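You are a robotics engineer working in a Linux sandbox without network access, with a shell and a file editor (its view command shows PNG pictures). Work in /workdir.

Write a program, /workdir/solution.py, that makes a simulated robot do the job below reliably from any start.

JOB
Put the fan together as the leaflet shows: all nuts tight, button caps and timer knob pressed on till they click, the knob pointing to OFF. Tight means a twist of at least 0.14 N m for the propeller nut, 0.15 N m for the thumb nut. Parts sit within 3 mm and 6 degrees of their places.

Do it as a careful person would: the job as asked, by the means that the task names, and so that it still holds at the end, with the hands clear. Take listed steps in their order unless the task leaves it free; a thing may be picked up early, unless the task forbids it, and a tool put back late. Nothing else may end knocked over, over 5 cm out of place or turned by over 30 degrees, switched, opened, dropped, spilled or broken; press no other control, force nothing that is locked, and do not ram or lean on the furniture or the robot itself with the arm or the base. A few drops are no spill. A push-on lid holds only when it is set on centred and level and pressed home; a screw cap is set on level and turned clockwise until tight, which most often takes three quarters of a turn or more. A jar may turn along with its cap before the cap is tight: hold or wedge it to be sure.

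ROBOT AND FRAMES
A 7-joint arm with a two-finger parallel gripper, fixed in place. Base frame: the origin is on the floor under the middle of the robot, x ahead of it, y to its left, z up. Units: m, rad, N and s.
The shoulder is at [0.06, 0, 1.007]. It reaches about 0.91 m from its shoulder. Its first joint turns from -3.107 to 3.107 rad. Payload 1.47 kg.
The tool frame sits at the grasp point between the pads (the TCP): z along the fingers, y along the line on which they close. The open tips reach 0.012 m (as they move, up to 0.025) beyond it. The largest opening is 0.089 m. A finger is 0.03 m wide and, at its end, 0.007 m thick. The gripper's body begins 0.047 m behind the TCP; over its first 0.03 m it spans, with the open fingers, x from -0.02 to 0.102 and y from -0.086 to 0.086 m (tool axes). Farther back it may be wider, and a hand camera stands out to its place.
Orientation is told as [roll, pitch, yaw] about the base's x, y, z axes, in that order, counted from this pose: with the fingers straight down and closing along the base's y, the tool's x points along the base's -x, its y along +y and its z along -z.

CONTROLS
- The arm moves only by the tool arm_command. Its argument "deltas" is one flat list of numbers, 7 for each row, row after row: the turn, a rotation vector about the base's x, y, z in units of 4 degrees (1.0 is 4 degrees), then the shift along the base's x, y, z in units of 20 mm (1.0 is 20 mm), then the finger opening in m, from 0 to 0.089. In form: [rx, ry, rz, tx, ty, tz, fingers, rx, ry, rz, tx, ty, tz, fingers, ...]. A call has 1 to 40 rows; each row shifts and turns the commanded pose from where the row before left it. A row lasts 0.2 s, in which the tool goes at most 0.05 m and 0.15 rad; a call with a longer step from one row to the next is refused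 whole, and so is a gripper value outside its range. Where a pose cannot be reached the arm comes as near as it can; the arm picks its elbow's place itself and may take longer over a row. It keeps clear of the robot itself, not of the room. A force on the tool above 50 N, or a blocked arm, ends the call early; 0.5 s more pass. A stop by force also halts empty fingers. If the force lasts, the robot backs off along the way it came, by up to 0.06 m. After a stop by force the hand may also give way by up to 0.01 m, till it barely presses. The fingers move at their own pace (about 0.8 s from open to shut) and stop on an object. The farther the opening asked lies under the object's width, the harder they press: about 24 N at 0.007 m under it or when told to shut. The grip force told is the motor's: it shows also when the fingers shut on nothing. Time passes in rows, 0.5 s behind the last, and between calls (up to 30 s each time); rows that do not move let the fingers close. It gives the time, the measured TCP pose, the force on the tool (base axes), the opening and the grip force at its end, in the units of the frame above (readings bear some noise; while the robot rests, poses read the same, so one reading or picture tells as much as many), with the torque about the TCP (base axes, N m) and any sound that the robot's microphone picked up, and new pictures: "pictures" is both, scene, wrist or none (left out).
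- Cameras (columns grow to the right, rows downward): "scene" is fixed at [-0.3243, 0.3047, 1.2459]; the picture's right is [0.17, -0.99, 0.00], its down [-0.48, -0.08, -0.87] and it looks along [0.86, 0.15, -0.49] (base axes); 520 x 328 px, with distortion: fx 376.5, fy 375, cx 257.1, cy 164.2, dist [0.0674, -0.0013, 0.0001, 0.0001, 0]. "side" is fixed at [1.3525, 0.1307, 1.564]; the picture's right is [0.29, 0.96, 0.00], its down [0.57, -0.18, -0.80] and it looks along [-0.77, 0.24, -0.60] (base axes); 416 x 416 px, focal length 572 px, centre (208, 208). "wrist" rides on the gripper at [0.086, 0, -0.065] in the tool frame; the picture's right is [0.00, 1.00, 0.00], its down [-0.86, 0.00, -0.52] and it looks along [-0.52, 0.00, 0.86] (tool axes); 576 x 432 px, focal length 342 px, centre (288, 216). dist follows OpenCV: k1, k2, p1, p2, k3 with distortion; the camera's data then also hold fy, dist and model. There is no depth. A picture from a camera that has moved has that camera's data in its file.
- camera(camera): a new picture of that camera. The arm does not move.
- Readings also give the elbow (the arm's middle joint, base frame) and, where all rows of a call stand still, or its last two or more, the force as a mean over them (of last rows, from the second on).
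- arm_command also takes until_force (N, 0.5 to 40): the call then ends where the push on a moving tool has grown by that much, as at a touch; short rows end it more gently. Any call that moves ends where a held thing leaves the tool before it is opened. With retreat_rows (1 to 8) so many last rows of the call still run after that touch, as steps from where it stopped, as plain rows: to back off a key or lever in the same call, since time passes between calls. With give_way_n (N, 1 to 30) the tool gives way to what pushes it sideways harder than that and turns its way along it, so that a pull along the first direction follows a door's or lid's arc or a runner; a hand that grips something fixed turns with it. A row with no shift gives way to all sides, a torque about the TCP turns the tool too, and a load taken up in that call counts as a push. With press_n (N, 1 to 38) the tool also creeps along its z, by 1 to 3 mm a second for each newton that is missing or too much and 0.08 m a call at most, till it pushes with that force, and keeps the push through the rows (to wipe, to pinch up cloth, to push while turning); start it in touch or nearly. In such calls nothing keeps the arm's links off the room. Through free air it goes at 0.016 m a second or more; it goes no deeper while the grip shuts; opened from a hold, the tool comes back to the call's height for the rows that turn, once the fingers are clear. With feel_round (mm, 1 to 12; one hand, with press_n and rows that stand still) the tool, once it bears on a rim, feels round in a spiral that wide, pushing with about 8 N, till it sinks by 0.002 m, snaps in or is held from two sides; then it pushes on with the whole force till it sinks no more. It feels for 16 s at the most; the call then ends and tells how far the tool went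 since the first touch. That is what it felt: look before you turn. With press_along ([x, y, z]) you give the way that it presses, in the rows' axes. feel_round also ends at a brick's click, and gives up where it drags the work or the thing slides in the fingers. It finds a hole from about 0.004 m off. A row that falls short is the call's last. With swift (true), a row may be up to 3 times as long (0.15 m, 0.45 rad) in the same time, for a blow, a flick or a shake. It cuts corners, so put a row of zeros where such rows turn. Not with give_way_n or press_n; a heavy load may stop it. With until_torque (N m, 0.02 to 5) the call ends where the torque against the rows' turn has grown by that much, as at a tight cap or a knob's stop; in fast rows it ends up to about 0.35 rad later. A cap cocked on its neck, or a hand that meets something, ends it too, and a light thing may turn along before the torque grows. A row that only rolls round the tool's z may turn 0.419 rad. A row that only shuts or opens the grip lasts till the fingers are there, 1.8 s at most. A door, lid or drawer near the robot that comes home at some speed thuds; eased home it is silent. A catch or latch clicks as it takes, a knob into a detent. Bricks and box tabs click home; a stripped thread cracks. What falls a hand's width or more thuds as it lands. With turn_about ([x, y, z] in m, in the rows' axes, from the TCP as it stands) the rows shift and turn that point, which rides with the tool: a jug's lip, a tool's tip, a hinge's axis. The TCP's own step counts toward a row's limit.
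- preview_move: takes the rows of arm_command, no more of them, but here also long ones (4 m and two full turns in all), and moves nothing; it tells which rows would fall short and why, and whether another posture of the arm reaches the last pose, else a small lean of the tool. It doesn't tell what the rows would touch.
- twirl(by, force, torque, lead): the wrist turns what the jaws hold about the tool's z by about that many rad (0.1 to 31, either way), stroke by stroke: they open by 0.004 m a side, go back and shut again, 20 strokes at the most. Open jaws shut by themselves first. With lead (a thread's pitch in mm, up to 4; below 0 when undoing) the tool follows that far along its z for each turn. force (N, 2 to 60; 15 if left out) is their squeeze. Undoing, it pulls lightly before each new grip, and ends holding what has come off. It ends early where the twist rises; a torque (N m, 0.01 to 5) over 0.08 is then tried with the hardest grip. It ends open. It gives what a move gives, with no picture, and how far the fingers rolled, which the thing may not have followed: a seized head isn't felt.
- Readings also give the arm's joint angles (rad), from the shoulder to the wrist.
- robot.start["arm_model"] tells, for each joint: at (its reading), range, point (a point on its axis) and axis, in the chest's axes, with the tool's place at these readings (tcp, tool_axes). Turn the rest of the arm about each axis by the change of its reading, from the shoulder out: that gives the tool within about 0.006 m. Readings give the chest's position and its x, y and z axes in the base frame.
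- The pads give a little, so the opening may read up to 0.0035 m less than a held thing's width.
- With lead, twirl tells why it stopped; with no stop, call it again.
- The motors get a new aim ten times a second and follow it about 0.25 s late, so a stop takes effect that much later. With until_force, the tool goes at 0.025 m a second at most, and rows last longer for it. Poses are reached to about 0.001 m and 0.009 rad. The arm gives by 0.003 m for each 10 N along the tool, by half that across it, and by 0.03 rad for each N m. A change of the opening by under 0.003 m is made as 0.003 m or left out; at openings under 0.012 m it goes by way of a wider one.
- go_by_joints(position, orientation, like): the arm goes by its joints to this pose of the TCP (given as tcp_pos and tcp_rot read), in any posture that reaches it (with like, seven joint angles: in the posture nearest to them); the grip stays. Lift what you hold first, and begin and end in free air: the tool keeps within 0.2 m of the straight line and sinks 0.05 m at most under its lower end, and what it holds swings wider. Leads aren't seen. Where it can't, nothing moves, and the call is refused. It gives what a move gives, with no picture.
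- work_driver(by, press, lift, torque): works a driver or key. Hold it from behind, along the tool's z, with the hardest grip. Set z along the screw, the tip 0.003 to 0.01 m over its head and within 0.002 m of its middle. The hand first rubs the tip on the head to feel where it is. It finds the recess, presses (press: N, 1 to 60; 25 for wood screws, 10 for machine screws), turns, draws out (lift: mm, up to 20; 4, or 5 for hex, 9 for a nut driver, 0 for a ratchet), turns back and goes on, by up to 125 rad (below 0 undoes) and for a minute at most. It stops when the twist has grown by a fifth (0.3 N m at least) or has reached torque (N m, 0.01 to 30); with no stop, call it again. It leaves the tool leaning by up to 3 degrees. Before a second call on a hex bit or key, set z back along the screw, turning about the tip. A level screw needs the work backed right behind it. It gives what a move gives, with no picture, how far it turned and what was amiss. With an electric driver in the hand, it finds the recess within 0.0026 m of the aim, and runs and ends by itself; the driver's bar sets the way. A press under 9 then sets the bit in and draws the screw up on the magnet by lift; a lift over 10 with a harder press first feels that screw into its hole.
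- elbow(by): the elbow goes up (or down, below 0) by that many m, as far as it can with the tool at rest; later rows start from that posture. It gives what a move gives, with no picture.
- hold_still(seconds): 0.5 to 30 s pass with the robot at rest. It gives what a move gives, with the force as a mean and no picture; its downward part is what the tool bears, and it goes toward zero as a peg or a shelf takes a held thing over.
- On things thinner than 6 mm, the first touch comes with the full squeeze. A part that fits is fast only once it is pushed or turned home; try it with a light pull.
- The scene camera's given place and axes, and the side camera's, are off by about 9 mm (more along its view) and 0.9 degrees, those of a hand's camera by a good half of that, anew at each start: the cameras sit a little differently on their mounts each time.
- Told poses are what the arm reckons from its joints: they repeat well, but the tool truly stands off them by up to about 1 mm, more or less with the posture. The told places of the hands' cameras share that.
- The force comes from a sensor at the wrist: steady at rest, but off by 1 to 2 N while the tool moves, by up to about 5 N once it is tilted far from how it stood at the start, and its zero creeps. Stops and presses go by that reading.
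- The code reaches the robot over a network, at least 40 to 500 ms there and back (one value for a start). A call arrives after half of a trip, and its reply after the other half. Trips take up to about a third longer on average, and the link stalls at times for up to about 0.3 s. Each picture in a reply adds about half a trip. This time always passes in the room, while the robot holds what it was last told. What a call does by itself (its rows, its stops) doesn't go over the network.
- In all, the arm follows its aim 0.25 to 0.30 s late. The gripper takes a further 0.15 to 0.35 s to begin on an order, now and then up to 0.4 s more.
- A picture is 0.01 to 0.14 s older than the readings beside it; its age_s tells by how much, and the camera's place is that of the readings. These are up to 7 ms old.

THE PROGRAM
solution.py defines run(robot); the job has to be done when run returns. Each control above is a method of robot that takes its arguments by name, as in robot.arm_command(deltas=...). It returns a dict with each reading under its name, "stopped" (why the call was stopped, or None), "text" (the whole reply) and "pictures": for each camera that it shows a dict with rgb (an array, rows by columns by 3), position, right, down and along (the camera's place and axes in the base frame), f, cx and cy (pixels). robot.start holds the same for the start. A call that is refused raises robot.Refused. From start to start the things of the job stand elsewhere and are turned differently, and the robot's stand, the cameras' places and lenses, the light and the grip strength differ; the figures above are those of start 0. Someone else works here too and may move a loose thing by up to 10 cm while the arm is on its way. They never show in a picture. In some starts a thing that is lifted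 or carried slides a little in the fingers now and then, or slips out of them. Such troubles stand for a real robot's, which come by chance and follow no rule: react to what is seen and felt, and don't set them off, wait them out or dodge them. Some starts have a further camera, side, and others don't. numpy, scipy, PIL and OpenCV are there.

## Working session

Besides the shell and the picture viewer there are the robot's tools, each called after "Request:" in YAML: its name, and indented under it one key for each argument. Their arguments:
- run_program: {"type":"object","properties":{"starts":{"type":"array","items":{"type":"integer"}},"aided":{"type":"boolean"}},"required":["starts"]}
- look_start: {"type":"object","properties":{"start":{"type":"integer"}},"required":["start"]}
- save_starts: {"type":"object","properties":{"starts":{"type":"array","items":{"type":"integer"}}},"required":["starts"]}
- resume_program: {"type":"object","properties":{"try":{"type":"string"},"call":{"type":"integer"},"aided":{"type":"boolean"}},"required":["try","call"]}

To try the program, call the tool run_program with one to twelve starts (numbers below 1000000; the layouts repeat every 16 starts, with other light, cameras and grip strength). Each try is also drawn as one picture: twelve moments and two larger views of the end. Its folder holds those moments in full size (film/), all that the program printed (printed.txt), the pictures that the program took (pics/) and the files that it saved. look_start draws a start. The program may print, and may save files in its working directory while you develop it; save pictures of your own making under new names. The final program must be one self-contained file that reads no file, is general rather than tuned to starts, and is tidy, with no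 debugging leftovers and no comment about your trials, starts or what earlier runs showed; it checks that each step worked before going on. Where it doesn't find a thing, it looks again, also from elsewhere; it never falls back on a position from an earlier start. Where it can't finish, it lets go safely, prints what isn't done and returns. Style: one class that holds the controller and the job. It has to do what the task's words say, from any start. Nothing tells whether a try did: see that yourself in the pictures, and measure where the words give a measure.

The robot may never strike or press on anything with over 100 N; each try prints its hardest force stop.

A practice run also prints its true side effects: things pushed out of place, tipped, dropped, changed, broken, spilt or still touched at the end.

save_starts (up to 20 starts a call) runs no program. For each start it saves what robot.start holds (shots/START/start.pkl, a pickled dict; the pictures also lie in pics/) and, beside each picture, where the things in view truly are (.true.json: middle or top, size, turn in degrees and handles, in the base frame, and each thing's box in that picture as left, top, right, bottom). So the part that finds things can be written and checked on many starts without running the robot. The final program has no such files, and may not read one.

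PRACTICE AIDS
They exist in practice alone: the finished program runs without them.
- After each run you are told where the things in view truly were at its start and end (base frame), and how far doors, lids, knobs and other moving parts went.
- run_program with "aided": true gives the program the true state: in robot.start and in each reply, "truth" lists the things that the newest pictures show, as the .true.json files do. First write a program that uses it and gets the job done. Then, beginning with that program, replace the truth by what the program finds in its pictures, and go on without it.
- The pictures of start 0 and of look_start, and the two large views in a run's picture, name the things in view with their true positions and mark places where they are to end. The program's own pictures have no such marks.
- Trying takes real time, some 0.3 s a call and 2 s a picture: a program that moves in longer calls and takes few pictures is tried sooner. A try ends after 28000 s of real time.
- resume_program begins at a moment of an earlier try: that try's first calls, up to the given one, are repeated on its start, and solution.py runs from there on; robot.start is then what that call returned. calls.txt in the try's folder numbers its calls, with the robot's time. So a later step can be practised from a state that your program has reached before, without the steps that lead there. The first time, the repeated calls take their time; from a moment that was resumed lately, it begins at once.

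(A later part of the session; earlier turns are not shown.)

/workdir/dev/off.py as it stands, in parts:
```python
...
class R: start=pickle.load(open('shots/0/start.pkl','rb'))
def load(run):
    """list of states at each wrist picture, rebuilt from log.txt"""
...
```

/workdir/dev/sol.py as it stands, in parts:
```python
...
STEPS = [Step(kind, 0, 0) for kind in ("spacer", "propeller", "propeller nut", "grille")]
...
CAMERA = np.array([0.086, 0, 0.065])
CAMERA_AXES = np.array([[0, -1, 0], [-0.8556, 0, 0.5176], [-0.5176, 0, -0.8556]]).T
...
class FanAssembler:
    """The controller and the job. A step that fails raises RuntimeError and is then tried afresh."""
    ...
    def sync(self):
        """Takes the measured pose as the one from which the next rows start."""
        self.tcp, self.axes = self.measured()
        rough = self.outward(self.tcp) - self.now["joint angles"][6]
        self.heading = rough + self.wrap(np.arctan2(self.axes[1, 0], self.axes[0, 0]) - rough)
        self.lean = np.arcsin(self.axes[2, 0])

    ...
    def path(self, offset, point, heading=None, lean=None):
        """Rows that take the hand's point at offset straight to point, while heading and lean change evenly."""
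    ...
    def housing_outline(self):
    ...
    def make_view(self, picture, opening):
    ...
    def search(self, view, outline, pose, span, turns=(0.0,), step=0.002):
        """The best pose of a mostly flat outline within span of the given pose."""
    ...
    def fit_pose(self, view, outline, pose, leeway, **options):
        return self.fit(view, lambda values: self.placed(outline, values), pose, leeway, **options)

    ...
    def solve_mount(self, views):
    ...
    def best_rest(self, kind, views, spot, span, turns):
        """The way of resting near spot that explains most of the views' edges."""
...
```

Request:
run_program:
  starts: [286,287,288,289,290,291,292,293,294,295,296,297]

```text
start 286: the program ran to its end; ended at 1010 s after 380 calls; force stops 0; side effects: none; picture: runs/072_start286/film.png
truly, at the start (base frame, m): shaft spacer middle [0.037, 0.296, 0.745], turned 15.0 degrees; orange propeller middle [0.653, 0.356, 0.75], turned 158.0 degrees; front grille middle [0.55, 0.563, 0.757], turned 0.0 degrees; propeller nut middle [0.11, 0.341, 0.748], turned -32.0 degrees; thumb nut middle [0.226, 0.382, 0.751], turned 115.0 degrees; thumb nut middle [0.133, 0.518, 0.751], turned 135.0 degrees; thumb nut middle [0.444, 0.328, 0.751], turned 53.0 degrees; thumb nut middle [0.499, 0.336, 0.751], turned -72.0 degrees; red button cap middle [0.15, 0.471, 0.747], turned 62.0 degrees; white button cap middle [0.355, 0.303, 0.747], turned 111.0 degrees; blue button cap middle [0.446, 0.394, 0.747], turned 69.0 degrees; timer knob middle [0.374, 0.371, 0.749], turned 151.0 degrees
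truly, at the end (base frame, m): orange propeller middle [0.284, 0.514, 0.788], turned -168.0 degrees; front grille middle [0.285, 0.517, 0.823], turned -1.0 degrees; propeller nut middle [0.284, 0.517, 0.806], turned 120.0 degrees; thumb nut middle [0.214, 0.589, 0.821], turned -133.0 degrees; thumb nut middle [0.212, 0.447, 0.821], turned -113.0 degrees; thumb nut middle [0.356, 0.587, 0.821], turned -177.0 degrees; thumb nut middle [0.354, 0.445, 0.821], turned 42.0 degrees; red button cap middle [0.4, 0.518, 0.816], turned 120.0 degrees; white button cap middle [0.4, 0.483, 0.816], turned 138.0 degrees; blue button cap middle [0.399, 0.448, 0.816], turned 24.0 degrees; timer knob middle [0.4, 0.568, 0.818], turned -2.0 degrees; fan housing middle [0.311, 0.517, 0.781], turned -1.0 degrees; leaflet middle [0.385, 0.744, 0.873], turned 0.0 degrees; glass chimney middle [0.095, 0.58, 0.802], turned 0.0 degrees; smoke cap middle [0.09, 0.44, 0.754], turned 0.0 degrees; filler cap middle [0.045, 0.36, 0.748], turned 0.0 degrees

start 287: the program ran to its end; ended at 1217 s after 432 calls; force stops 0; side effects: none; picture: runs/072_start287/film.png
truly, at the start (base frame, m): shaft spacer middle [0.295, 0.426, 0.745], turned 27.0 degrees; orange propeller middle [0.628, 0.462, 0.75], turned -10.0 degrees; front grille middle [0.6, 0.663, 0.757], turned 0.0 degrees; propeller nut middle [0.345, 0.433, 0.748], turned 136.0 degrees; thumb nut middle [0.136, 0.41, 0.751], turned 161.0 degrees; thumb nut middle [0.439, 0.484, 0.751], turned 98.0 degrees; thumb nut middle [0.153, 0.462, 0.751], turned -155.0 degrees; thumb nut middle [0.291, 0.484, 0.751], turned 23.0 degrees; red button cap middle [0.207, 0.438, 0.747], turned 96.0 degrees; white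 button cap middle [0.246, 0.437, 0.747], turned -113.0 degrees; blue button cap middle [0.377, 0.483, 0.747], turned 97.0 degrees; timer knob middle [0.5, 0.431, 0.749], turned 32.0 degrees; fan housing middle [0.363, 0.615, 0.781], turned 0.0 degrees; smoke cap middle [0.14, 0.54, 0.754], turned 0.0 degrees; filler cap middle [0.095, 0.46, 0.748], turned 0.0 degrees
truly, at the end (base frame, m): shaft spacer middle [0.334, 0.62, 0.773], turned 54.0 degrees; orange propeller middle [0.335, 0.622, 0.788], turned 16.0 degrees; front grille middle [0.335, 0.62, 0.823], turned -1.0 degrees; propeller nut middle [0.335, 0.62, 0.806], turned -48.0 degrees; thumb nut middle [0.404, 0.547, 0.821], turned -124.0 degrees; thumb nut middle [0.265, 0.692, 0.821], turned 104.0 degrees; thumb nut middle [0.407, 0.689, 0.821], turned -160.0 degrees; thumb nut middle [0.262, 0.55, 0.821], turned 125.0 degrees; red button cap middle [0.451, 0.619, 0.816], turned 88.0 degrees; white button cap middle [0.45, 0.584, 0.816], turned 142.0 degrees; blue button cap middle [0.449, 0.549, 0.816], turned 84.0 degrees; timer knob middle [0.452, 0.669, 0.818], turned -3.0 degrees; fan housing middle [0.362, 0.619, 0.781], turned -1.0 degrees; leaflet middle [0.449, 0.849, 0.873], turned 1.0 degrees; glass chimney middle [0.145, 0.68, 0.802], turned 0.0 degrees; smoke cap middle [0.14, 0.54, 0.754], turned 0.0 degrees

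start 288: the program ran to its end; ended at 956 s after 396 calls; force stops 0; side effects: none; picture: runs/072_start288/film.png
truly, at the start (base frame, m): shaft spacer middle [0.297, 0.386, 0.745], turned 95.0 degrees; orange propeller middle [0.645, 0.419, 0.75], turned 39.0 degrees; front grille middle [0.55, 0.613, 0.757], turned 0.0 degrees; propeller nut middle [0.393, 0.44, 0.748], turned -11.0 degrees; thumb nut middle [0.141, 0.345, 0.751], turned -76.0 degrees; thumb nut middle [0.112, 0.423, 0.751], turned -170.0 degrees; thumb nut middle [0.336, 0.437, 0.751], turned 101.0 degrees; thumb nut middle [0.193, 0.384, 0.751], turned 174.0 degrees; red button cap middle [0.257, 0.37, 0.747], turned -173.0 degrees; white button cap middle [0.144, 0.483, 0.747], turned 65.0 degrees; blue button cap middle [0.469, 0.465, 0.747], turned 134.0 degrees; timer knob middle [0.438, 0.382, 0.749], turned 83.0 degrees; fan housing middle [0.313, 0.565, 0.781], turned 0.0 degrees; filler cap middle [0.045, 0.41, 0.748], turned 0.0 degrees; smoke cap middle [0.09, 0.49, 0.754], turned 0.0 degrees
truly, at the end (base frame, m): shaft spacer middle [0.286, 0.566, 0.773], turned 103.0 degrees; orange propeller middle [0.285, 0.567, 0.788], turned 72.0 degrees; front grille middle [0.286, 0.566, 0.823], turned -1.0 degrees; propeller nut middle [0.286, 0.566, 0.806], turned 142.0 degrees; thumb nut middle [0.216, 0.637, 0.821], turned 22.0 degrees; thumb nut middle [0.358, 0.636, 0.821], turned -135.0 degrees; thumb nut middle [0.215, 0.495, 0.821], turned -162.0 degrees; thumb nut middle [0.357, 0.494, 0.821], turned -85.0 degrees; red button cap middle [0.402, 0.567, 0.816], turned -159.0 degrees; white button cap middle [0.402, 0.532, 0.816], turned -3.0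 degrees; blue button cap middle [0.402, 0.497, 0.816], turned -156.0 degrees; timer knob middle [0.403, 0.617, 0.818], turned -1.0 degrees; fan housing middle [0.314, 0.566, 0.781], turned 0.0 degrees; leaflet middle [0.384, 0.795, 0.873], turned 0.0 degrees; glass chimney middle [0.095, 0.63, 0.802], turned 0.0 degrees; smoke cap middle [0.09, 0.49, 0.754], turned 0.0 degrees

start 289: the program ran to its end; ended at 1373 s after 465 calls; force stops 0; side effects: none; picture: runs/072_start289/film.png
truly, at the start (base frame, m): shaft spacer middle [0.262, 0.456, 0.745], turned -172.0 degrees; orange propeller middle [0.638, 0.484, 0.75], turned -105.0 degrees; front grille middle [0.554, 0.686, 0.757], turned 2.0 degrees; propeller nut middle [0.093, 0.481, 0.748], turned -150.0 degrees; thumb nut middle [0.509, 0.467, 0.751], turned -148.0 degrees; thumb nut middle [0.139, 0.65, 0.751], turned 141.0 degrees; thumb nut middle [0.355, 0.439, 0.751], turned 80.0 degrees; thumb nut middle [0.169, 0.508, 0.751], turned -109.0 degrees; red button cap middle [0.283, 0.537, 0.747], turned 9.0 degrees; white button cap middle [0.468, 0.556, 0.747], turned 17.0 degrees; blue button cap middle [0.15, 0.583, 0.747], turned 166.0 degrees; timer knob middle [0.397, 0.514, 0.749], turned -111.0 degrees; filler cap middle [0.045, 0.51, 0.748], turned 0.0 degrees; cork seal middle [-0.025, 0.51, 0.744], turned 0.0 degrees; smoke cap middle [0.09, 0.59, 0.754], turned 0.0 degrees; burner collar middle [-0.115, 0.51, 0.753], turned 0.0 degrees
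truly, at the end (base frame, m): shaft spacer middle [0.286, 0.667, 0.773], turned -169.0 degrees; orange propeller middle [0.288, 0.667, 0.788], turned -75.0 degrees; front grille middle [0.285, 0.668, 0.823], turned -1.0 degrees; propeller nut middle [0.285, 0.667, 0.806], turned -31.0 degrees; thumb nut middle [0.355, 0.595, 0.821], turned -35.0 degrees; thumb nut middle [0.357, 0.737, 0.821], turned 154.0 degrees; thumb nut middle [0.215, 0.739, 0.821], turned 114.0 degrees; thumb nut middle [0.213, 0.597, 0.821], turned -18.0 degrees; red button cap middle [0.401, 0.667, 0.816], turned 6.0 degrees; white button cap middle [0.401, 0.632, 0.816], turned 76.0 degrees; blue button cap middle [0.4, 0.597, 0.816], turned -164.0 degrees; timer knob middle [0.402, 0.717, 0.818], turned 0.0 degrees; fan housing middle [0.313, 0.666, 0.781], turned -1.0 degrees; leaflet middle [0.385, 0.894, 0.873], turned 0.0 degrees; glass chimney middle [0.095, 0.73, 0.802], turned 0.0 degrees; smoke cap middle [0.09, 0.59, 0.754], turned 0.0 degrees

start 290: the program ran to its end; ended at 919 s after 375 calls; force stops 0; side effects: none; picture: runs/072_start290/film.png
truly, at the start (base frame, m): shaft spacer middle [0.06, 0.371, 0.745], turned 87.0 degrees; orange propeller middle [0.542, 0.419, 0.75], turned 80.0 degrees; front grille middle [0.5, 0.613, 0.757], turned 0.0 degrees; propeller nut middle [0.054, 0.422, 0.748], turned 26.0 degrees; thumb nut middle [0.152, 0.342, 0.751], turned -89.0 degrees; thumb nut middle [0.107, 0.505, 0.751], turned 101.0 degrees; thumb nut middle [0.126, 0.424, 0.751], turned 158.0 degrees; thumb nut middle [0.228, 0.364, 0.751], turned -6.0 degrees; red button cap middle [0.418, 0.424, 0.747], turned 156.0 degrees; white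 button cap middle [0.433, 0.49, 0.747], turned 14.0 degrees; blue button cap middle [0.259, 0.425, 0.747], turned 22.0 degrees; timer knob middle [0.398, 0.374, 0.749], turned 71.0 degrees; filler cap middle [-0.005, 0.41, 0.748], turned 0.0 degrees; cork seal middle [-0.075, 0.41, 0.744], turned 0.0 degrees; smoke cap middle [0.04, 0.49, 0.754], turned 0.0 degrees; burner collar middle [-0.165, 0.41, 0.753], turned 0.0 degrees
truly, at the end (base frame, m): shaft spacer middle [0.236, 0.567, 0.773], turned 69.0 degrees; orange propeller middle [0.233, 0.567, 0.788], turned 111.0 degrees; front grille middle [0.236, 0.567, 0.823], turned -1.0 degrees; propeller nut middle [0.236, 0.567, 0.806], turned 179.0 degrees; thumb nut middle [0.306, 0.495, 0.821], turned 3.0 degrees; thumb nut middle [0.307, 0.637, 0.821], turned 110.0 degrees; thumb nut middle [0.164, 0.497, 0.821], turned -105.0 degrees; thumb nut middle [0.165, 0.639, 0.821], turned 111.0 degrees; red button cap middle [0.352, 0.567, 0.816], turned -179.0 degrees; white button cap middle [0.351, 0.532, 0.816], turned 52.0 degrees; blue button cap middle [0.351, 0.497, 0.816], turned 18.0 degrees; timer knob middle [0.352, 0.617, 0.818], turned -1.0 degrees; fan housing middle [0.263, 0.566, 0.781], turned -1.0 degrees; leaflet middle [0.335, 0.794, 0.873], turned 0.0 degrees; glass chimney middle [0.045, 0.63, 0.802], turned 0.0 degrees; smoke cap middle [0.04, 0.49, 0.754], turned 0.0 degrees

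start 291: the program ran to its end; ended at 959 s after 384 calls; force stops 0; side effects: none; picture: runs/072_start291/film.png
truly, at the start (base frame, m): shaft spacer middle [0.355, 0.431, 0.745], turned -101.0 degrees; orange propeller middle [0.633, 0.423, 0.75], turned -28.0 degrees; front grille middle [0.55, 0.613, 0.757], turned 0.0 degrees; propeller nut middle [0.247, 0.431, 0.748], turned 151.0 degrees; thumb nut middle [0.405, 0.388, 0.751], turned 177.0 degrees; thumb nut middle [0.308, 0.436, 0.751], turned 79.0 degrees; thumb nut middle [0.177, 0.411, 0.751], turned -118.0 degrees; thumb nut middle [0.11, 0.428, 0.751], turned -155.0 degrees; red button cap middle [0.292, 0.378, 0.747], turned 9.0 degrees; white button cap middle [0.465, 0.345, 0.747], turned 119.0 degrees; blue button cap middle [0.252, 0.382, 0.747], turned 78.0 degrees; timer knob middle [0.496, 0.415, 0.749], turned 18.0 degrees; filler cap middle [0.045, 0.41, 0.748], turned 0.0 degrees; smoke cap middle [0.09, 0.49, 0.754], turned 0.0 degrees; cork seal middle [-0.025, 0.41, 0.744], turned 0.0 degrees; fan housing middle [0.313, 0.565, 0.781], turned 0.0 degrees
truly, at the end (base frame, m): shaft spacer middle [0.285, 0.562, 0.773], turned -97.0 degrees; orange propeller middle [0.285, 0.564, 0.788], turned 1.0 degrees; front grille middle [0.285, 0.562, 0.823], turned 0.0 degrees; propeller nut middle [0.285, 0.562, 0.806], turned -41.0 degrees; thumb nut middle [0.214, 0.633, 0.821], turned -65.0 degrees; thumb nut middle [0.356, 0.491, 0.821], turned 158.0 degrees; thumb nut middle [0.214, 0.491, 0.821], turned -15.0 degrees; thumb nut middle [0.356, 0.633, 0.821], turned -72.0 degrees; red button cap middle [0.401, 0.564, 0.816], turned 39.0 degrees;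 white button cap middle [0.401, 0.529, 0.816], turned 153.0 degrees; blue button cap middle [0.401, 0.494, 0.816], turned 140.0 degrees; timer knob middle [0.401, 0.614, 0.818], turned 1.0 degrees; fan housing middle [0.312, 0.562, 0.781], turned 0.0 degrees; leaflet middle [0.383, 0.795, 0.873], turned 0.0 degrees; glass chimney middle [0.095, 0.63, 0.802], turned 0.0 degrees; smoke cap middle [0.09, 0.49, 0.754], turned 0.0 degrees

start 292: the program ran to its end; ended at 1041 s after 412 calls; force stops 0; side effects: none; picture: runs/072_start292/film.png
truly, at the start (base frame, m): shaft spacer middle [0.275, 0.415, 0.745], turned -131.0 degrees; orange propeller middle [0.573, 0.472, 0.75], turned 93.0 degrees; front grille middle [0.5, 0.663, 0.757], turned 0.0 degrees; propeller nut middle [0.353, 0.472, 0.748], turned 16.0 degrees; thumb nut middle [0.103, 0.602, 0.751], turned -130.0 degrees; thumb nut middle [0.048, 0.431, 0.751], turned -150.0 degrees; thumb nut middle [0.264, 0.47, 0.751], turned -19.0 degrees; thumb nut middle [0.123, 0.417, 0.751], turned 62.0 degrees; red button cap middle [0.2, 0.421, 0.747], turned 169.0 degrees; white button cap middle [0.406, 0.391, 0.747], turned -161.0 degrees; blue button cap middle [0.158, 0.475, 0.747], turned 10.0 degrees; timer knob middle [0.448, 0.465, 0.749], turned 139.0 degrees; filler cap middle [-0.005, 0.46, 0.748], turned 0.0 degrees; smoke cap middle [0.04, 0.54, 0.754], turned 0.0 degrees
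truly, at the end (base frame, m): shaft spacer middle [0.236, 0.615, 0.773], turned -120.0 degrees; orange propeller middle [0.234, 0.615, 0.788], turned 124.0 degrees; front grille middle [0.237, 0.616, 0.823], turned 0.0 degrees; propeller nut middle [0.236, 0.615, 0.806], turned -169.0 degrees; thumb nut middle [0.165, 0.544, 0.821], turned -110.0 degrees; thumb nut middle [0.166, 0.686, 0.821], turned -63.0 degrees; thumb nut middle [0.308, 0.685, 0.821], turned 13.0 degrees; thumb nut middle [0.307, 0.543, 0.821], turned 146.0 degrees; red button cap middle [0.352, 0.616, 0.816], turned 176.0 degrees; white button cap middle [0.352, 0.581, 0.816], turned -135.0 degrees; blue button cap middle [0.352, 0.546, 0.816], turned -1.0 degrees; timer knob middle [0.353, 0.666, 0.818], turned -1.0 degrees; fan housing middle [0.264, 0.615, 0.781], turned 0.0 degrees; leaflet middle [0.335, 0.844, 0.873], turned 0.0 degrees; glass chimney middle [0.045, 0.68, 0.802], turned 0.0 degrees; smoke cap middle [0.04, 0.54, 0.754], turned 0.0 degrees

start 293: the program ran to its end; ended at 1073 s after 398 calls; force stops 0; side effects: none; picture: runs/072_start293/film.png
truly, at the start (base frame, m): shaft spacer middle [0.456, 0.408, 0.745], turned -1.0 degrees; orange propeller middle [0.66, 0.404, 0.75], turned -80.0 degrees; front grille middle [0.615, 0.591, 0.757], turned 3.0 degrees; propeller nut middle [0.258, 0.371, 0.748], turned 14.0 degrees; thumb nut middle [0.151, 0.436, 0.751], turned 107.0 degrees; thumb nut middle [0.32, 0.36, 0.751], turned -86.0 degrees; thumb nut middle [0.52, 0.367, 0.751], turned -50.0 degrees; thumb nut middle [0.213, 0.372, 0.751], turned 172.0 degrees; red button cap middle [0.537, 0.424, 0.747], turned 114.0 degrees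; white button cap middle [0.207, 0.51, 0.747], turned 84.0 degrees; blue button cap middle [0.279, 0.422, 0.747], turned 118.0 degrees; timer knob middle [0.362, 0.426, 0.749], turned 52.0 degrees; glass chimney middle [0.145, 0.63, 0.802], turned 0.0 degrees; smoke cap middle [0.14, 0.49, 0.754], turned 0.0 degrees; fan housing middle [0.363, 0.565, 0.781], turned 0.0 degrees; filler cap middle [0.095, 0.41, 0.748], turned 0.0 degrees
truly, at the end (base frame, m): shaft spacer middle [0.338, 0.567, 0.773], turned 15.0 degrees; orange propeller middle [0.339, 0.567, 0.788], turned -50.0 degrees; front grille middle [0.337, 0.567, 0.823], turned -1.0 degrees; propeller nut middle [0.337, 0.566, 0.806], turned -145.0 degrees; thumb nut middle [0.408, 0.495, 0.821], turned -174.0 degrees; thumb nut middle [0.409, 0.637, 0.821], turned -56.0 degrees; thumb nut middle [0.266, 0.495, 0.821], turned 80.0 degrees; thumb nut middle [0.267, 0.637, 0.821], turned 164.0 degrees; red button cap middle [0.453, 0.567, 0.816], turned 144.0 degrees; white button cap middle [0.453, 0.532, 0.816], turned -3.0 degrees; blue button cap middle [0.453, 0.497, 0.816], turned 69.0 degrees; timer knob middle [0.454, 0.617, 0.818], turned 1.0 degrees; fan housing middle [0.365, 0.566, 0.781], turned 0.0 degrees; leaflet middle [0.435, 0.794, 0.873], turned 0.0 degrees; glass chimney middle [0.145, 0.63, 0.802], turned 0.0 degrees; smoke cap middle [0.14, 0.49, 0.754], turned 0.0 degrees

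start 294: the program ran to its end; ended at 1302 s after 516 calls; force stops 0; side effects: none; picture: runs/072_start294/film.png
truly, at the start (base frame, m): shaft spacer middle [0.137, 0.401, 0.745], turned 101.0 degrees; orange propeller middle [0.572, 0.403, 0.75], turned 165.0 degrees; front grille middle [0.5, 0.613, 0.757], turned 0.0 degrees; propeller nut middle [0.274, 0.368, 0.748], turned 6.0 degrees; thumb nut middle [0.298, 0.424, 0.751], turned 11.0 degrees; thumb nut middle [0.172, 0.444, 0.751], turned -7.0 degrees; thumb nut middle [0.448, 0.492, 0.751], turned -12.0 degrees; thumb nut middle [0.242, 0.416, 0.751], turned 114.0 degrees; red button cap middle [0.321, 0.349, 0.747], turned 169.0 degrees; white button cap middle [0.11, 0.545, 0.747], turned 156.0 degrees; blue button cap middle [0.086, 0.49, 0.747], turned -91.0 degrees; timer knob middle [0.383, 0.346, 0.749], turned 111.0 degrees; filler cap middle [-0.005, 0.41, 0.748], turned 0.0 degrees; cork seal middle [-0.075, 0.41, 0.744], turned 0.0 degrees; smoke cap middle [0.04, 0.49, 0.754], turned 0.0 degrees; burner collar middle [-0.165, 0.41, 0.753], turned 0.0 degrees
truly, at the end (base frame, m): shaft spacer middle [0.234, 0.605, 0.773], turned 90.0 degrees; orange propeller middle [0.234, 0.603, 0.788], turned -166.0 degrees; front grille middle [0.234, 0.606, 0.823], turned -6.0 degrees; propeller nut middle [0.234, 0.606, 0.806], turned 180.0 degrees; thumb nut middle [0.311, 0.669, 0.821], turned 106.0 degrees; thumb nut middle [0.156, 0.542, 0.821], turned 93.0 degrees; thumb nut middle [0.297, 0.528, 0.821], turned 84.0 degrees; thumb nut middle [0.17, 0.683, 0.821], turned 163.0 degrees; red button cap middle [0.349, 0.596, 0.816], turned -174.0 degrees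; white button cap middle [0.346, 0.561, 0.816], turned 54.0 degrees; blue button cap middle [0.342, 0.526, 0.816], turned -25.0 degrees; timer knob middle [0.354, 0.646, 0.818], turned -4.0 degrees; fan housing middle [0.261, 0.603, 0.781], turned -6.0 degrees; leaflet middle [0.336, 0.799, 0.873], turned -1.0 degrees; glass chimney middle [0.045, 0.63, 0.802], turned 0.0 degrees; smoke cap middle [0.04, 0.49, 0.754], turned 0.0 degrees
stopped in row 8: the held thing left the tool; the commanded pose is now the measured one

start 295: the program ran to its end; ended at 1045 s after 390 calls; force stops 0; side effects: none; picture: runs/072_start295/film.png
truly, at the start (base frame, m): shaft spacer middle [0.192, 0.488, 0.745], turned 169.0 degrees; orange propeller middle [0.63, 0.429, 0.75], turned 1.0 degrees; front grille middle [0.595, 0.606, 0.757], turned -3.0 degrees; propeller nut middle [0.474, 0.362, 0.748], turned 142.0 degrees; thumb nut middle [0.227, 0.353, 0.751], turned 170.0 degrees; thumb nut middle [0.267, 0.415, 0.751], turned 71.0 degrees; thumb nut middle [0.378, 0.375, 0.751], turned 13.0 degrees; thumb nut middle [0.327, 0.344, 0.751], turned -41.0 degrees; red button cap middle [0.394, 0.425, 0.747], turned 150.0 degrees; white button cap middle [0.624, 0.335, 0.747], turned 107.0 degrees; blue button cap middle [0.182, 0.388, 0.747], turned -56.0 degrees; timer knob middle [0.513, 0.431, 0.749], turned 115.0 degrees; glass chimney middle [0.145, 0.63, 0.802], turned 0.0 degrees; lamp tank middle [-0.006, 0.56, 0.773], turned 0.0 degrees; smoke cap middle [0.14, 0.49, 0.754], turned 0.0 degrees; filler cap middle [0.095, 0.41, 0.748], turned 0.0 degrees
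truly, at the end (base frame, m): shaft spacer middle [0.335, 0.566, 0.773], turned -156.0 degrees; orange propeller middle [0.335, 0.568, 0.788], turned 29.0 degrees; front grille middle [0.335, 0.567, 0.823], turned 0.0 degrees; propeller nut middle [0.335, 0.566, 0.806], turned -29.0 degrees; thumb nut middle [0.264, 0.637, 0.821], turned -72.0 degrees; thumb nut middle [0.406, 0.495, 0.821], turned 167.0 degrees; thumb nut middle [0.264, 0.495, 0.821], turned 139.0 degrees; thumb nut middle [0.406, 0.637, 0.821], turned -10.0 degrees; red button cap middle [0.451, 0.568, 0.816], turned 113.0 degrees; white button cap middle [0.451, 0.533, 0.816], turned 153.0 degrees; blue button cap middle [0.451, 0.498, 0.816], turned -115.0 degrees; timer knob middle [0.451, 0.618, 0.818], turned 0.0 degrees; fan housing middle [0.362, 0.566, 0.781], turned 0.0 degrees; leaflet middle [0.435, 0.794, 0.873], turned 0.0 degrees; glass chimney middle [0.145, 0.63, 0.802], turned 0.0 degrees; smoke cap middle [0.14, 0.49, 0.754], turned 0.0 degrees

start 296: the program ran to its end; ended at 1237 s after 436 calls; force stops 0; side effects: none; picture: runs/072_start296/film.png
truly, at the start (base frame, m): shaft spacer middle [0.429, 0.429, 0.745], turned -5.0 degrees; orange propeller middle [0.65, 0.478, 0.75], turned -74.0 degrees; front grille middle [0.6, 0.663, 0.757], turned 0.0 degrees; propeller nut middle [0.525, 0.457, 0.748], turned -4.0 degrees; thumb nut middle [0.314, 0.409, 0.751], turned -10.0 degrees; thumb nut middle [0.198, 0.561, 0.751], turned 35.0 degrees; thumb nut middle [0.357, 0.436, 0.751], turned 178.0 degrees; thumb nut middle [0.286, 0.458, 0.751], turned -85.0 degrees; red button cap middle [0.235, 0.453, 0.747], turned 84.0 degrees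; white button cap middle [0.48, 0.468, 0.747], turned -71.0 degrees; blue button cap middle [0.354, 0.486, 0.747], turned 35.0 degrees; timer knob middle [0.408, 0.485, 0.749], turned 84.0 degrees
truly, at the end (base frame, m): shaft spacer middle [0.337, 0.608, 0.773], turned 12.0 degrees; orange propeller middle [0.338, 0.609, 0.788], turned -47.0 degrees; front grille middle [0.337, 0.608, 0.823], turned 0.0 degrees; propeller nut middle [0.337, 0.608, 0.806], turned -158.0 degrees; thumb nut middle [0.408, 0.537, 0.821], turned 93.0 degrees; thumb nut middle [0.266, 0.536, 0.821], turned -179.0 degrees; thumb nut middle [0.407, 0.679, 0.821], turned -166.0 degrees; thumb nut middle [0.265, 0.678, 0.821], turned -43.0 degrees; red button cap middle [0.453, 0.611, 0.816], turned 84.0 degrees; white button cap middle [0.453, 0.576, 0.816], turned -48.0 degrees; blue button cap middle [0.453, 0.541, 0.816], turned 7.0 degrees; timer knob middle [0.452, 0.661, 0.818], turned 2.0 degrees; fan housing middle [0.364, 0.608, 0.781], turned 1.0 degrees; leaflet middle [0.435, 0.844, 0.873], turned 0.0 degrees; glass chimney middle [0.145, 0.68, 0.802], turned 0.0 degrees; smoke cap middle [0.14, 0.54, 0.754], turned 0.0 degrees

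start 297: the program ran to its end; ended at 974 s after 389 calls; force stops 0; side effects: none; picture: runs/072_start297/film.png
truly, at the start (base frame, m): shaft spacer middle [0.218, 0.362, 0.745], turned -21.0 degrees; orange propeller middle [0.501, 0.382, 0.75], turned 0.0 degrees; front grille middle [0.523, 0.557, 0.757], turned 3.0 degrees; propeller nut middle [0.357, 0.316, 0.748], turned -84.0 degrees; thumb nut middle [0.032, 0.494, 0.751], turned -72.0 degrees; thumb nut middle [0.255, 0.317, 0.751], turned -15.0 degrees; thumb nut middle [0.098, 0.391, 0.751], turned -65.0 degrees; thumb nut middle [0.316, 0.363, 0.751], turned 173.0 degrees; red button cap middle [0.063, 0.324, 0.747], turned 130.0 degrees; white button cap middle [0.613, 0.421, 0.747], turned 59.0 degrees; blue button cap middle [0.403, 0.373, 0.747], turned 70.0 degrees; timer knob middle [0.123, 0.303, 0.749], turned -69.0 degrees
truly, at the end (base frame, m): shaft spacer middle [0.237, 0.513, 0.773], turned -15.0 degrees; orange propeller middle [0.236, 0.516, 0.788], turned 31.0 degrees; front grille middle [0.237, 0.514, 0.823], turned 0.0 degrees; propeller nut middle [0.236, 0.513, 0.806], turned 108.0 degrees; thumb nut middle [0.165, 0.584, 0.821], turned -13.0 degrees; thumb nut middle [0.307, 0.585, 0.821], turned 109.0 degrees; thumb nut middle [0.166, 0.442, 0.821], turned 24.0 degrees; thumb nut middle [0.308, 0.443, 0.821], turned -88.0 degrees; red button cap middle [0.352, 0.516, 0.816], turned 117.0 degrees; white button cap middle [0.353, 0.481, 0.816], turned 97.0 degrees; blue button cap middle [0.353, 0.446, 0.816], turned 57.0 degrees; timer knob middle [0.352, 0.566, 0.818], turned 0.0 degrees; fan housing middle [0.264, 0.514, 0.781], turned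 0.0 degrees; leaflet middle [0.335, 0.744, 0.873], turned 0.0 degrees; glass chimney middle [0.045, 0.58, 0.802], turned 0.0 degrees; smoke cap middle [0.04, 0.44, 0.754], turned 0.0 degrees
```

```bash
cd /workdir && cat > dev/sheet.py <<'E'
import cv2, numpy as np, glob, os, sys
def sheet(run,sel,out,cols=6,size=(288,216)):
    fs=sorted([f for f in glob.glob(f'/workdir/runs/{run}/pics/*wrist.png')],key=lambda f:int(os.path.basename(f).split('_')[0]))
    ims=[]
    for f in fs[sel]:
        im=cv2.resize(cv2.imread(f),size,interpolation=cv2.INTER_AREA); cv2.putText(im,os.path.basename(f)[:3],(2,14),0,0.5,(0,255,255),1); ims.append(im)
    ims+=[ims[0]*0]*(-len(ims)%cols)
    cv2.imwrite(out,np.vstack([np.hstack(ims[i:i+cols]) for i in range(0,len(ims),cols)]))
if __name__=='__main__':
    cols=int(sys.argv[4]); w=1728//cols
    sheet(sys.argv[1],slice(int(sys.argv[2]),int(sys.argv[3])),'/workdir/tmp/a.png',cols,(w,w*3//4))
E
python dev/sheet.py 072_start294 12 200 10; for d in runs/072_*; do echo "== $d: $(cat $d/printed.txt | tr '\n' '|')"; done
```

```text
== runs/072_start286: 
== runs/072_start287: 
== runs/072_start288: 
== runs/072_start289: 
== runs/072_start290: 
== runs/072_start291: 
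== runs/072_start292: 
== runs/072_start293: 
== runs/072_start294: stopped in row 8: the held thing left the tool; the commanded pose is now the measured one|
== runs/072_start295: 
== runs/072_start296: 
== runs/072_start297: 
```

View /workdir/tmp/a.png

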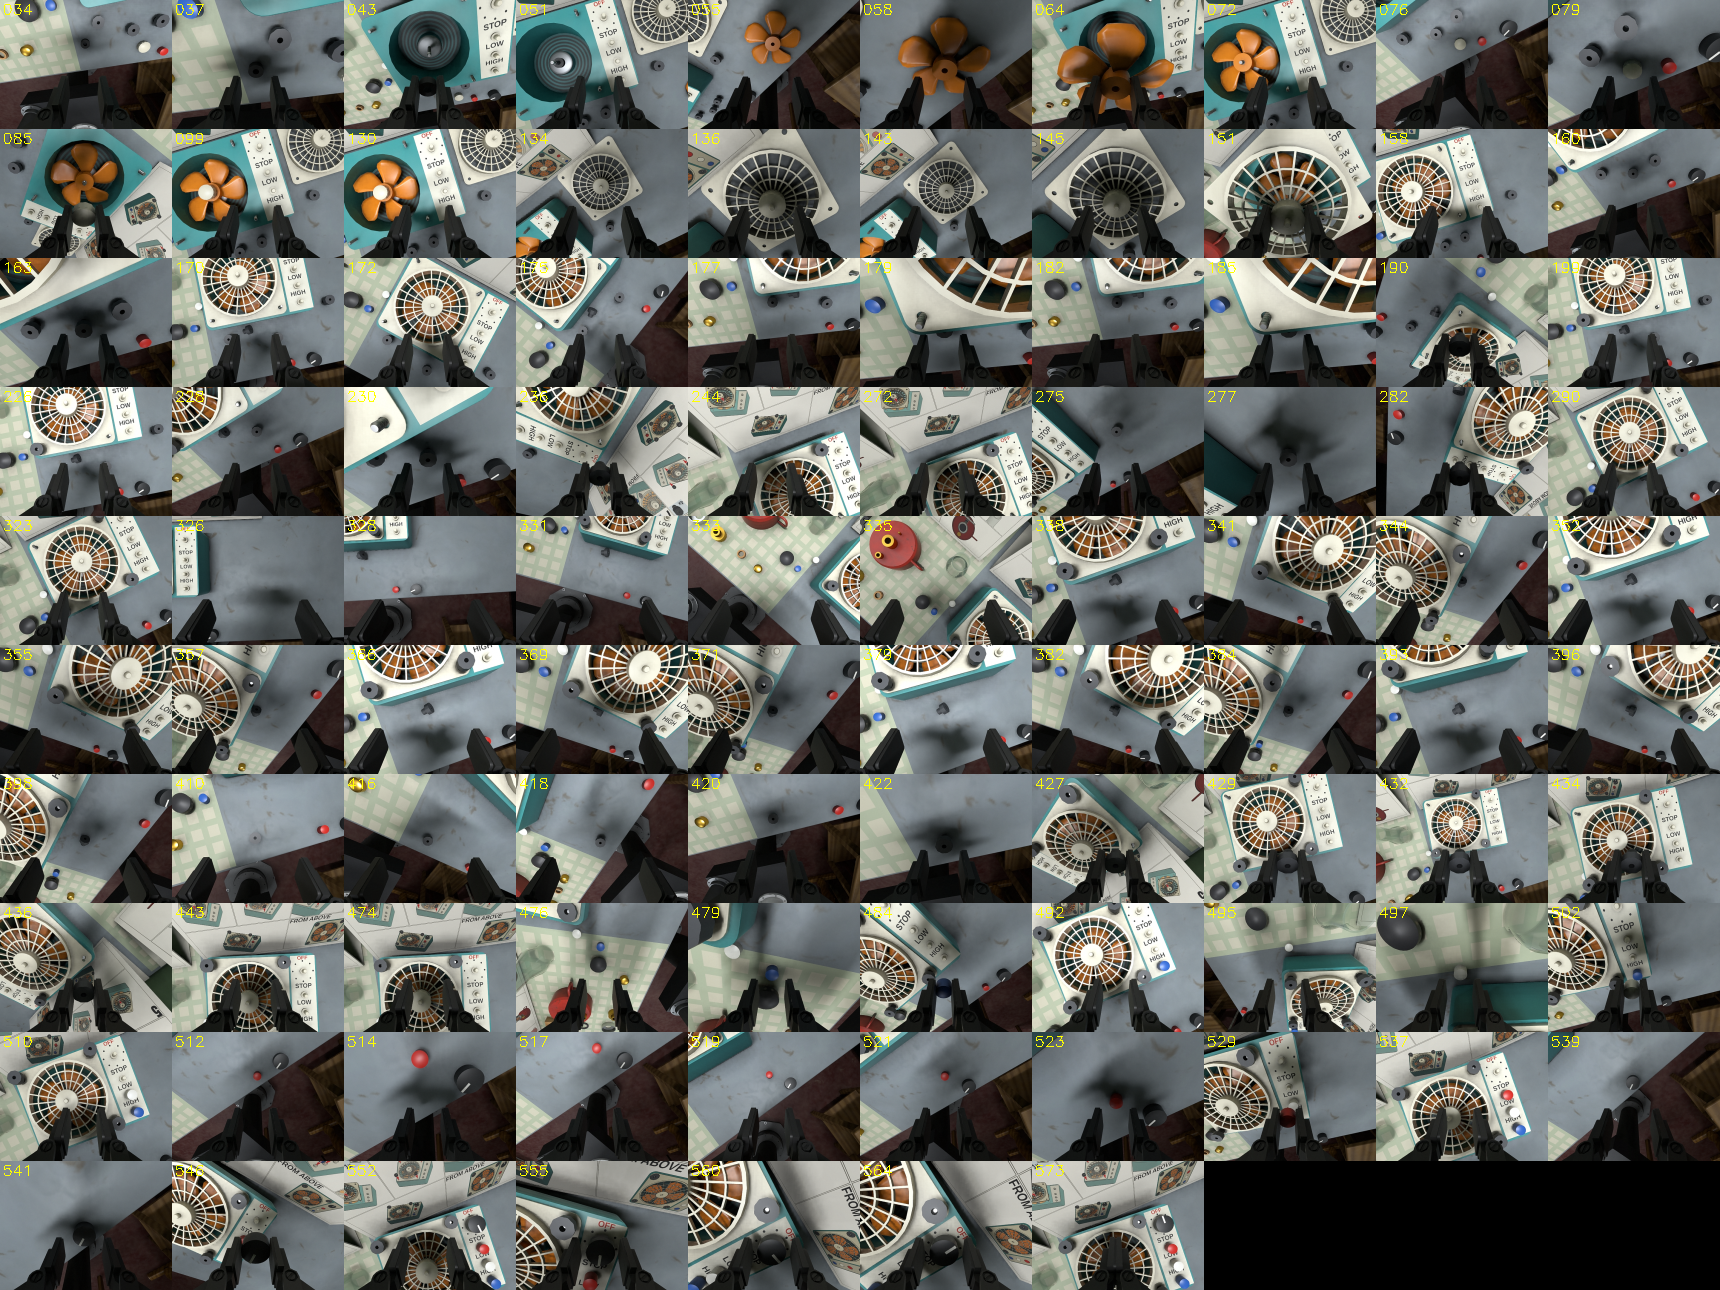

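```bash
cd /workdir && cat > dev/t28.py <<'E'
from off import *
D='runs/072_start294/pics/'
def state(A,n,op):
    pic=json.load(open(D+f'{n}_wrist.json')); pic['rgb']=cv2.imread(D+f'{n}_wrist.png')[...,::-1].copy()
    ax=np.array([pic['right'],pic['down'],pic['along']]).T@CAMERA_AXES.T
    tcp=np.array(pic['position'])-ax@CAMERA
    A.now=dict(R.start,tcp_pos=tcp,tcp_rot=Rotation.from_matrix(ax*[-1,-1,1]).as_euler('xyz'),opening=op); A.sync()
    v=A.make_view(pic,op); v['rgb']=pic['rgb']; return v
ns=sorted([os.path.basename(f)[:3] for f in glob.glob(D+'*wrist.png')])
A=FanAssembler(R); A.housing=np.array([0.235,0.565,0.8055,0])
A.solve_mount([state(A,n,0.089) for n in ns[1:7]]); print(A.mount,A.housing)
A.done=STEPS[:7]; H0=A.housing.copy()
if __name__=='__main__':
  for n in [n for n in ns if '323'<=n<='434']:
    v=state(A,n,0.089); o=A.housing_outline()
    p=A.search(v,o,H0,0.06,np.arange(-0.2,0.2,0.02)); p,s=A.fit_pose(v,o,p,(0.002,0.002,1e-5,0.01),least=0.2)
    print(n,p,round(s,2))
  A.housing=H0
  for trio in (('338','341','344'),('352','355','357'),('366','369','371'),('379','382','384'),('393','396','398'),('410','416','418')):
    vs=[state(A,n,0.089) for n in trio]; v=vs[0]; spot=v['origin']+v['axes'][:,2]*0.235
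    print(trio,spot,[round(float(x),3) for x in A.best_rest('thumb nut',vs,spot,0.045,48)])
E
python dev/t28.py; awk '$1>=296 && $1<=372' runs/072_start294/calls.txt | awk '{printf "%s:%s%s ",$1,$2,($4=="camera"?"c":($4=="arm_command"?"":$4))}'
```

```text
[ 0.0021  0.0036  0.      0.0021  0.0052 -0.0018] [ 0.2345  0.5647  0.8053 -0.0009]
323 [ 0.2333  0.5633  0.8053 -0.0063] 0.8
326 [ 0.2329  0.5637  0.8053 -0.0042] 0.98
328 [ 0.2335  0.5641  0.8053 -0.0101] 0.89
331 [ 0.2335  0.5634  0.8053 -0.0064] 0.76
333 [ 0.2335  0.5631  0.8053 -0.0065] 0.88
335 [ 0.2332  0.5632  0.8053 -0.0126] 0.81
338 [ 0.2332  0.5579  0.8053 -0.0029] 0.59
341 [0.2301 0.5613 0.8053 0.0639] 0.21
344 [ 0.2334  0.5631  0.8053 -0.0067] 0.77
352 [ 0.2326  0.5641  0.8053 -0.0232] 0.53
355 [ 0.233   0.5694  0.8053 -0.0271] 0.71
357 [ 0.2328  0.5695  0.8053 -0.0265] 0.76
366 [ 0.2322  0.5771  0.8053 -0.053 ] 0.72
369 [ 0.2321  0.5769  0.8053 -0.0496] 0.71
371 [ 0.2322  0.5769  0.8053 -0.0619] 0.58
379 [ 0.2325  0.5886  0.8053 -0.072 ] 0.41
382 [ 0.2327  0.589   0.8053 -0.0787] 0.72
384 [ 0.2326  0.5891  0.8053 -0.0787] 0.82
393 [ 0.2359  0.6054  0.8053 -0.1067] 0.67
396 [ 0.2334  0.6056  0.8053 -0.1055] 0.75
398 [ 0.2332  0.6054  0.8053 -0.1053] 0.83
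410 [ 0.1911  0.55    0.8053 -0.1971] 0.21
416 [0.1909 0.5506 0.8053 0.11  ] 0.27
418 [0.2402 0.5247 0.8053 0.161 ] 0.23
420 [ 0.2173  0.5087  0.8053 -0.0226] 0.27
422 [0.2052 0.5187 0.8053 0.0186] 0.15
427 [ 0.2348  0.6063  0.8053 -0.063 ] 0.16
429 [ 0.2332  0.6057  0.8053 -0.1057] 0.8
432 [ 0.233   0.6058  0.8053 -0.1059] 0.81
434 [ 0.2331  0.6057  0.8053 -0.1047] 0.78
('338', '341', '344') [0.2266 0.4583 0.7409] [0.12, 0.421, 1.17, 0.131, 0.228, 0.457]
('352', '355', '357') [0.2276 0.4571 0.7393] [7.526, 0.498, 1.17, 0.131, 0.228, 0.458]
('366', '369', '371') [0.2264 0.4589 0.7391] [16.747, 0.595, 1.17, 0.131, 0.227, 0.458]
('379', '382', '384') [0.228  0.4579 0.7398] [22.462, 0.655, 1.17, 0.131, 0.227, 0.458]
('393', '396', '398') [0.2285 0.4577 0.7397] [23.985, 0.672, 1.17, 0.131, 0.227, 0.458]
('410', '416', '418') [0.1729 0.3746 0.74  ] [18.668, 0.646, 0.0, 0.0, 0.169, 0.374]
296:790.8 297:795.3 298:797.0 299:798.6 300:800.8 301:802.0 302:805.2 303:805.5c 304:806.6 305:809.2 306:809.5c 307:813.3 308:813.5c 309:816.4 310:821.1 311:822.9 312:824.4 313:826.4 314:827.6 315:830.8 316:831.0c 317:832.1 318:835.3 319:835.5c 320:839.2 321:839.5c 322:842.5 323:847.6 324:849.4 325:850.9 326:852.7 327:853.9 328:857.4 329:857.7c 330:858.8 331:862.0 332:862.3c 333:866.0 334:866.3c 335:869.3 336:875.8 337:877.5 338:879.4 339:881.3 340:882.7 341:886.3 342:886.5c 343:887.7 344:890.8 345:891.0c 346:894.8 347:895.1c 348:898.3 349:905.3 350:907.6 351:909.0 352:912.6 353:920.1 354:921.8 355:923.3 356:925.5 357:928.9 358:929.2c 359:930.3 360:932.8 361:934.0 362:936.6go_by_joints 363:938.9 364:939.3c 365:943.0 366:943.4c 367:947.8 368:948.1c 369:954.3 370:954.5c 371:957.2 372:958.9 
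```

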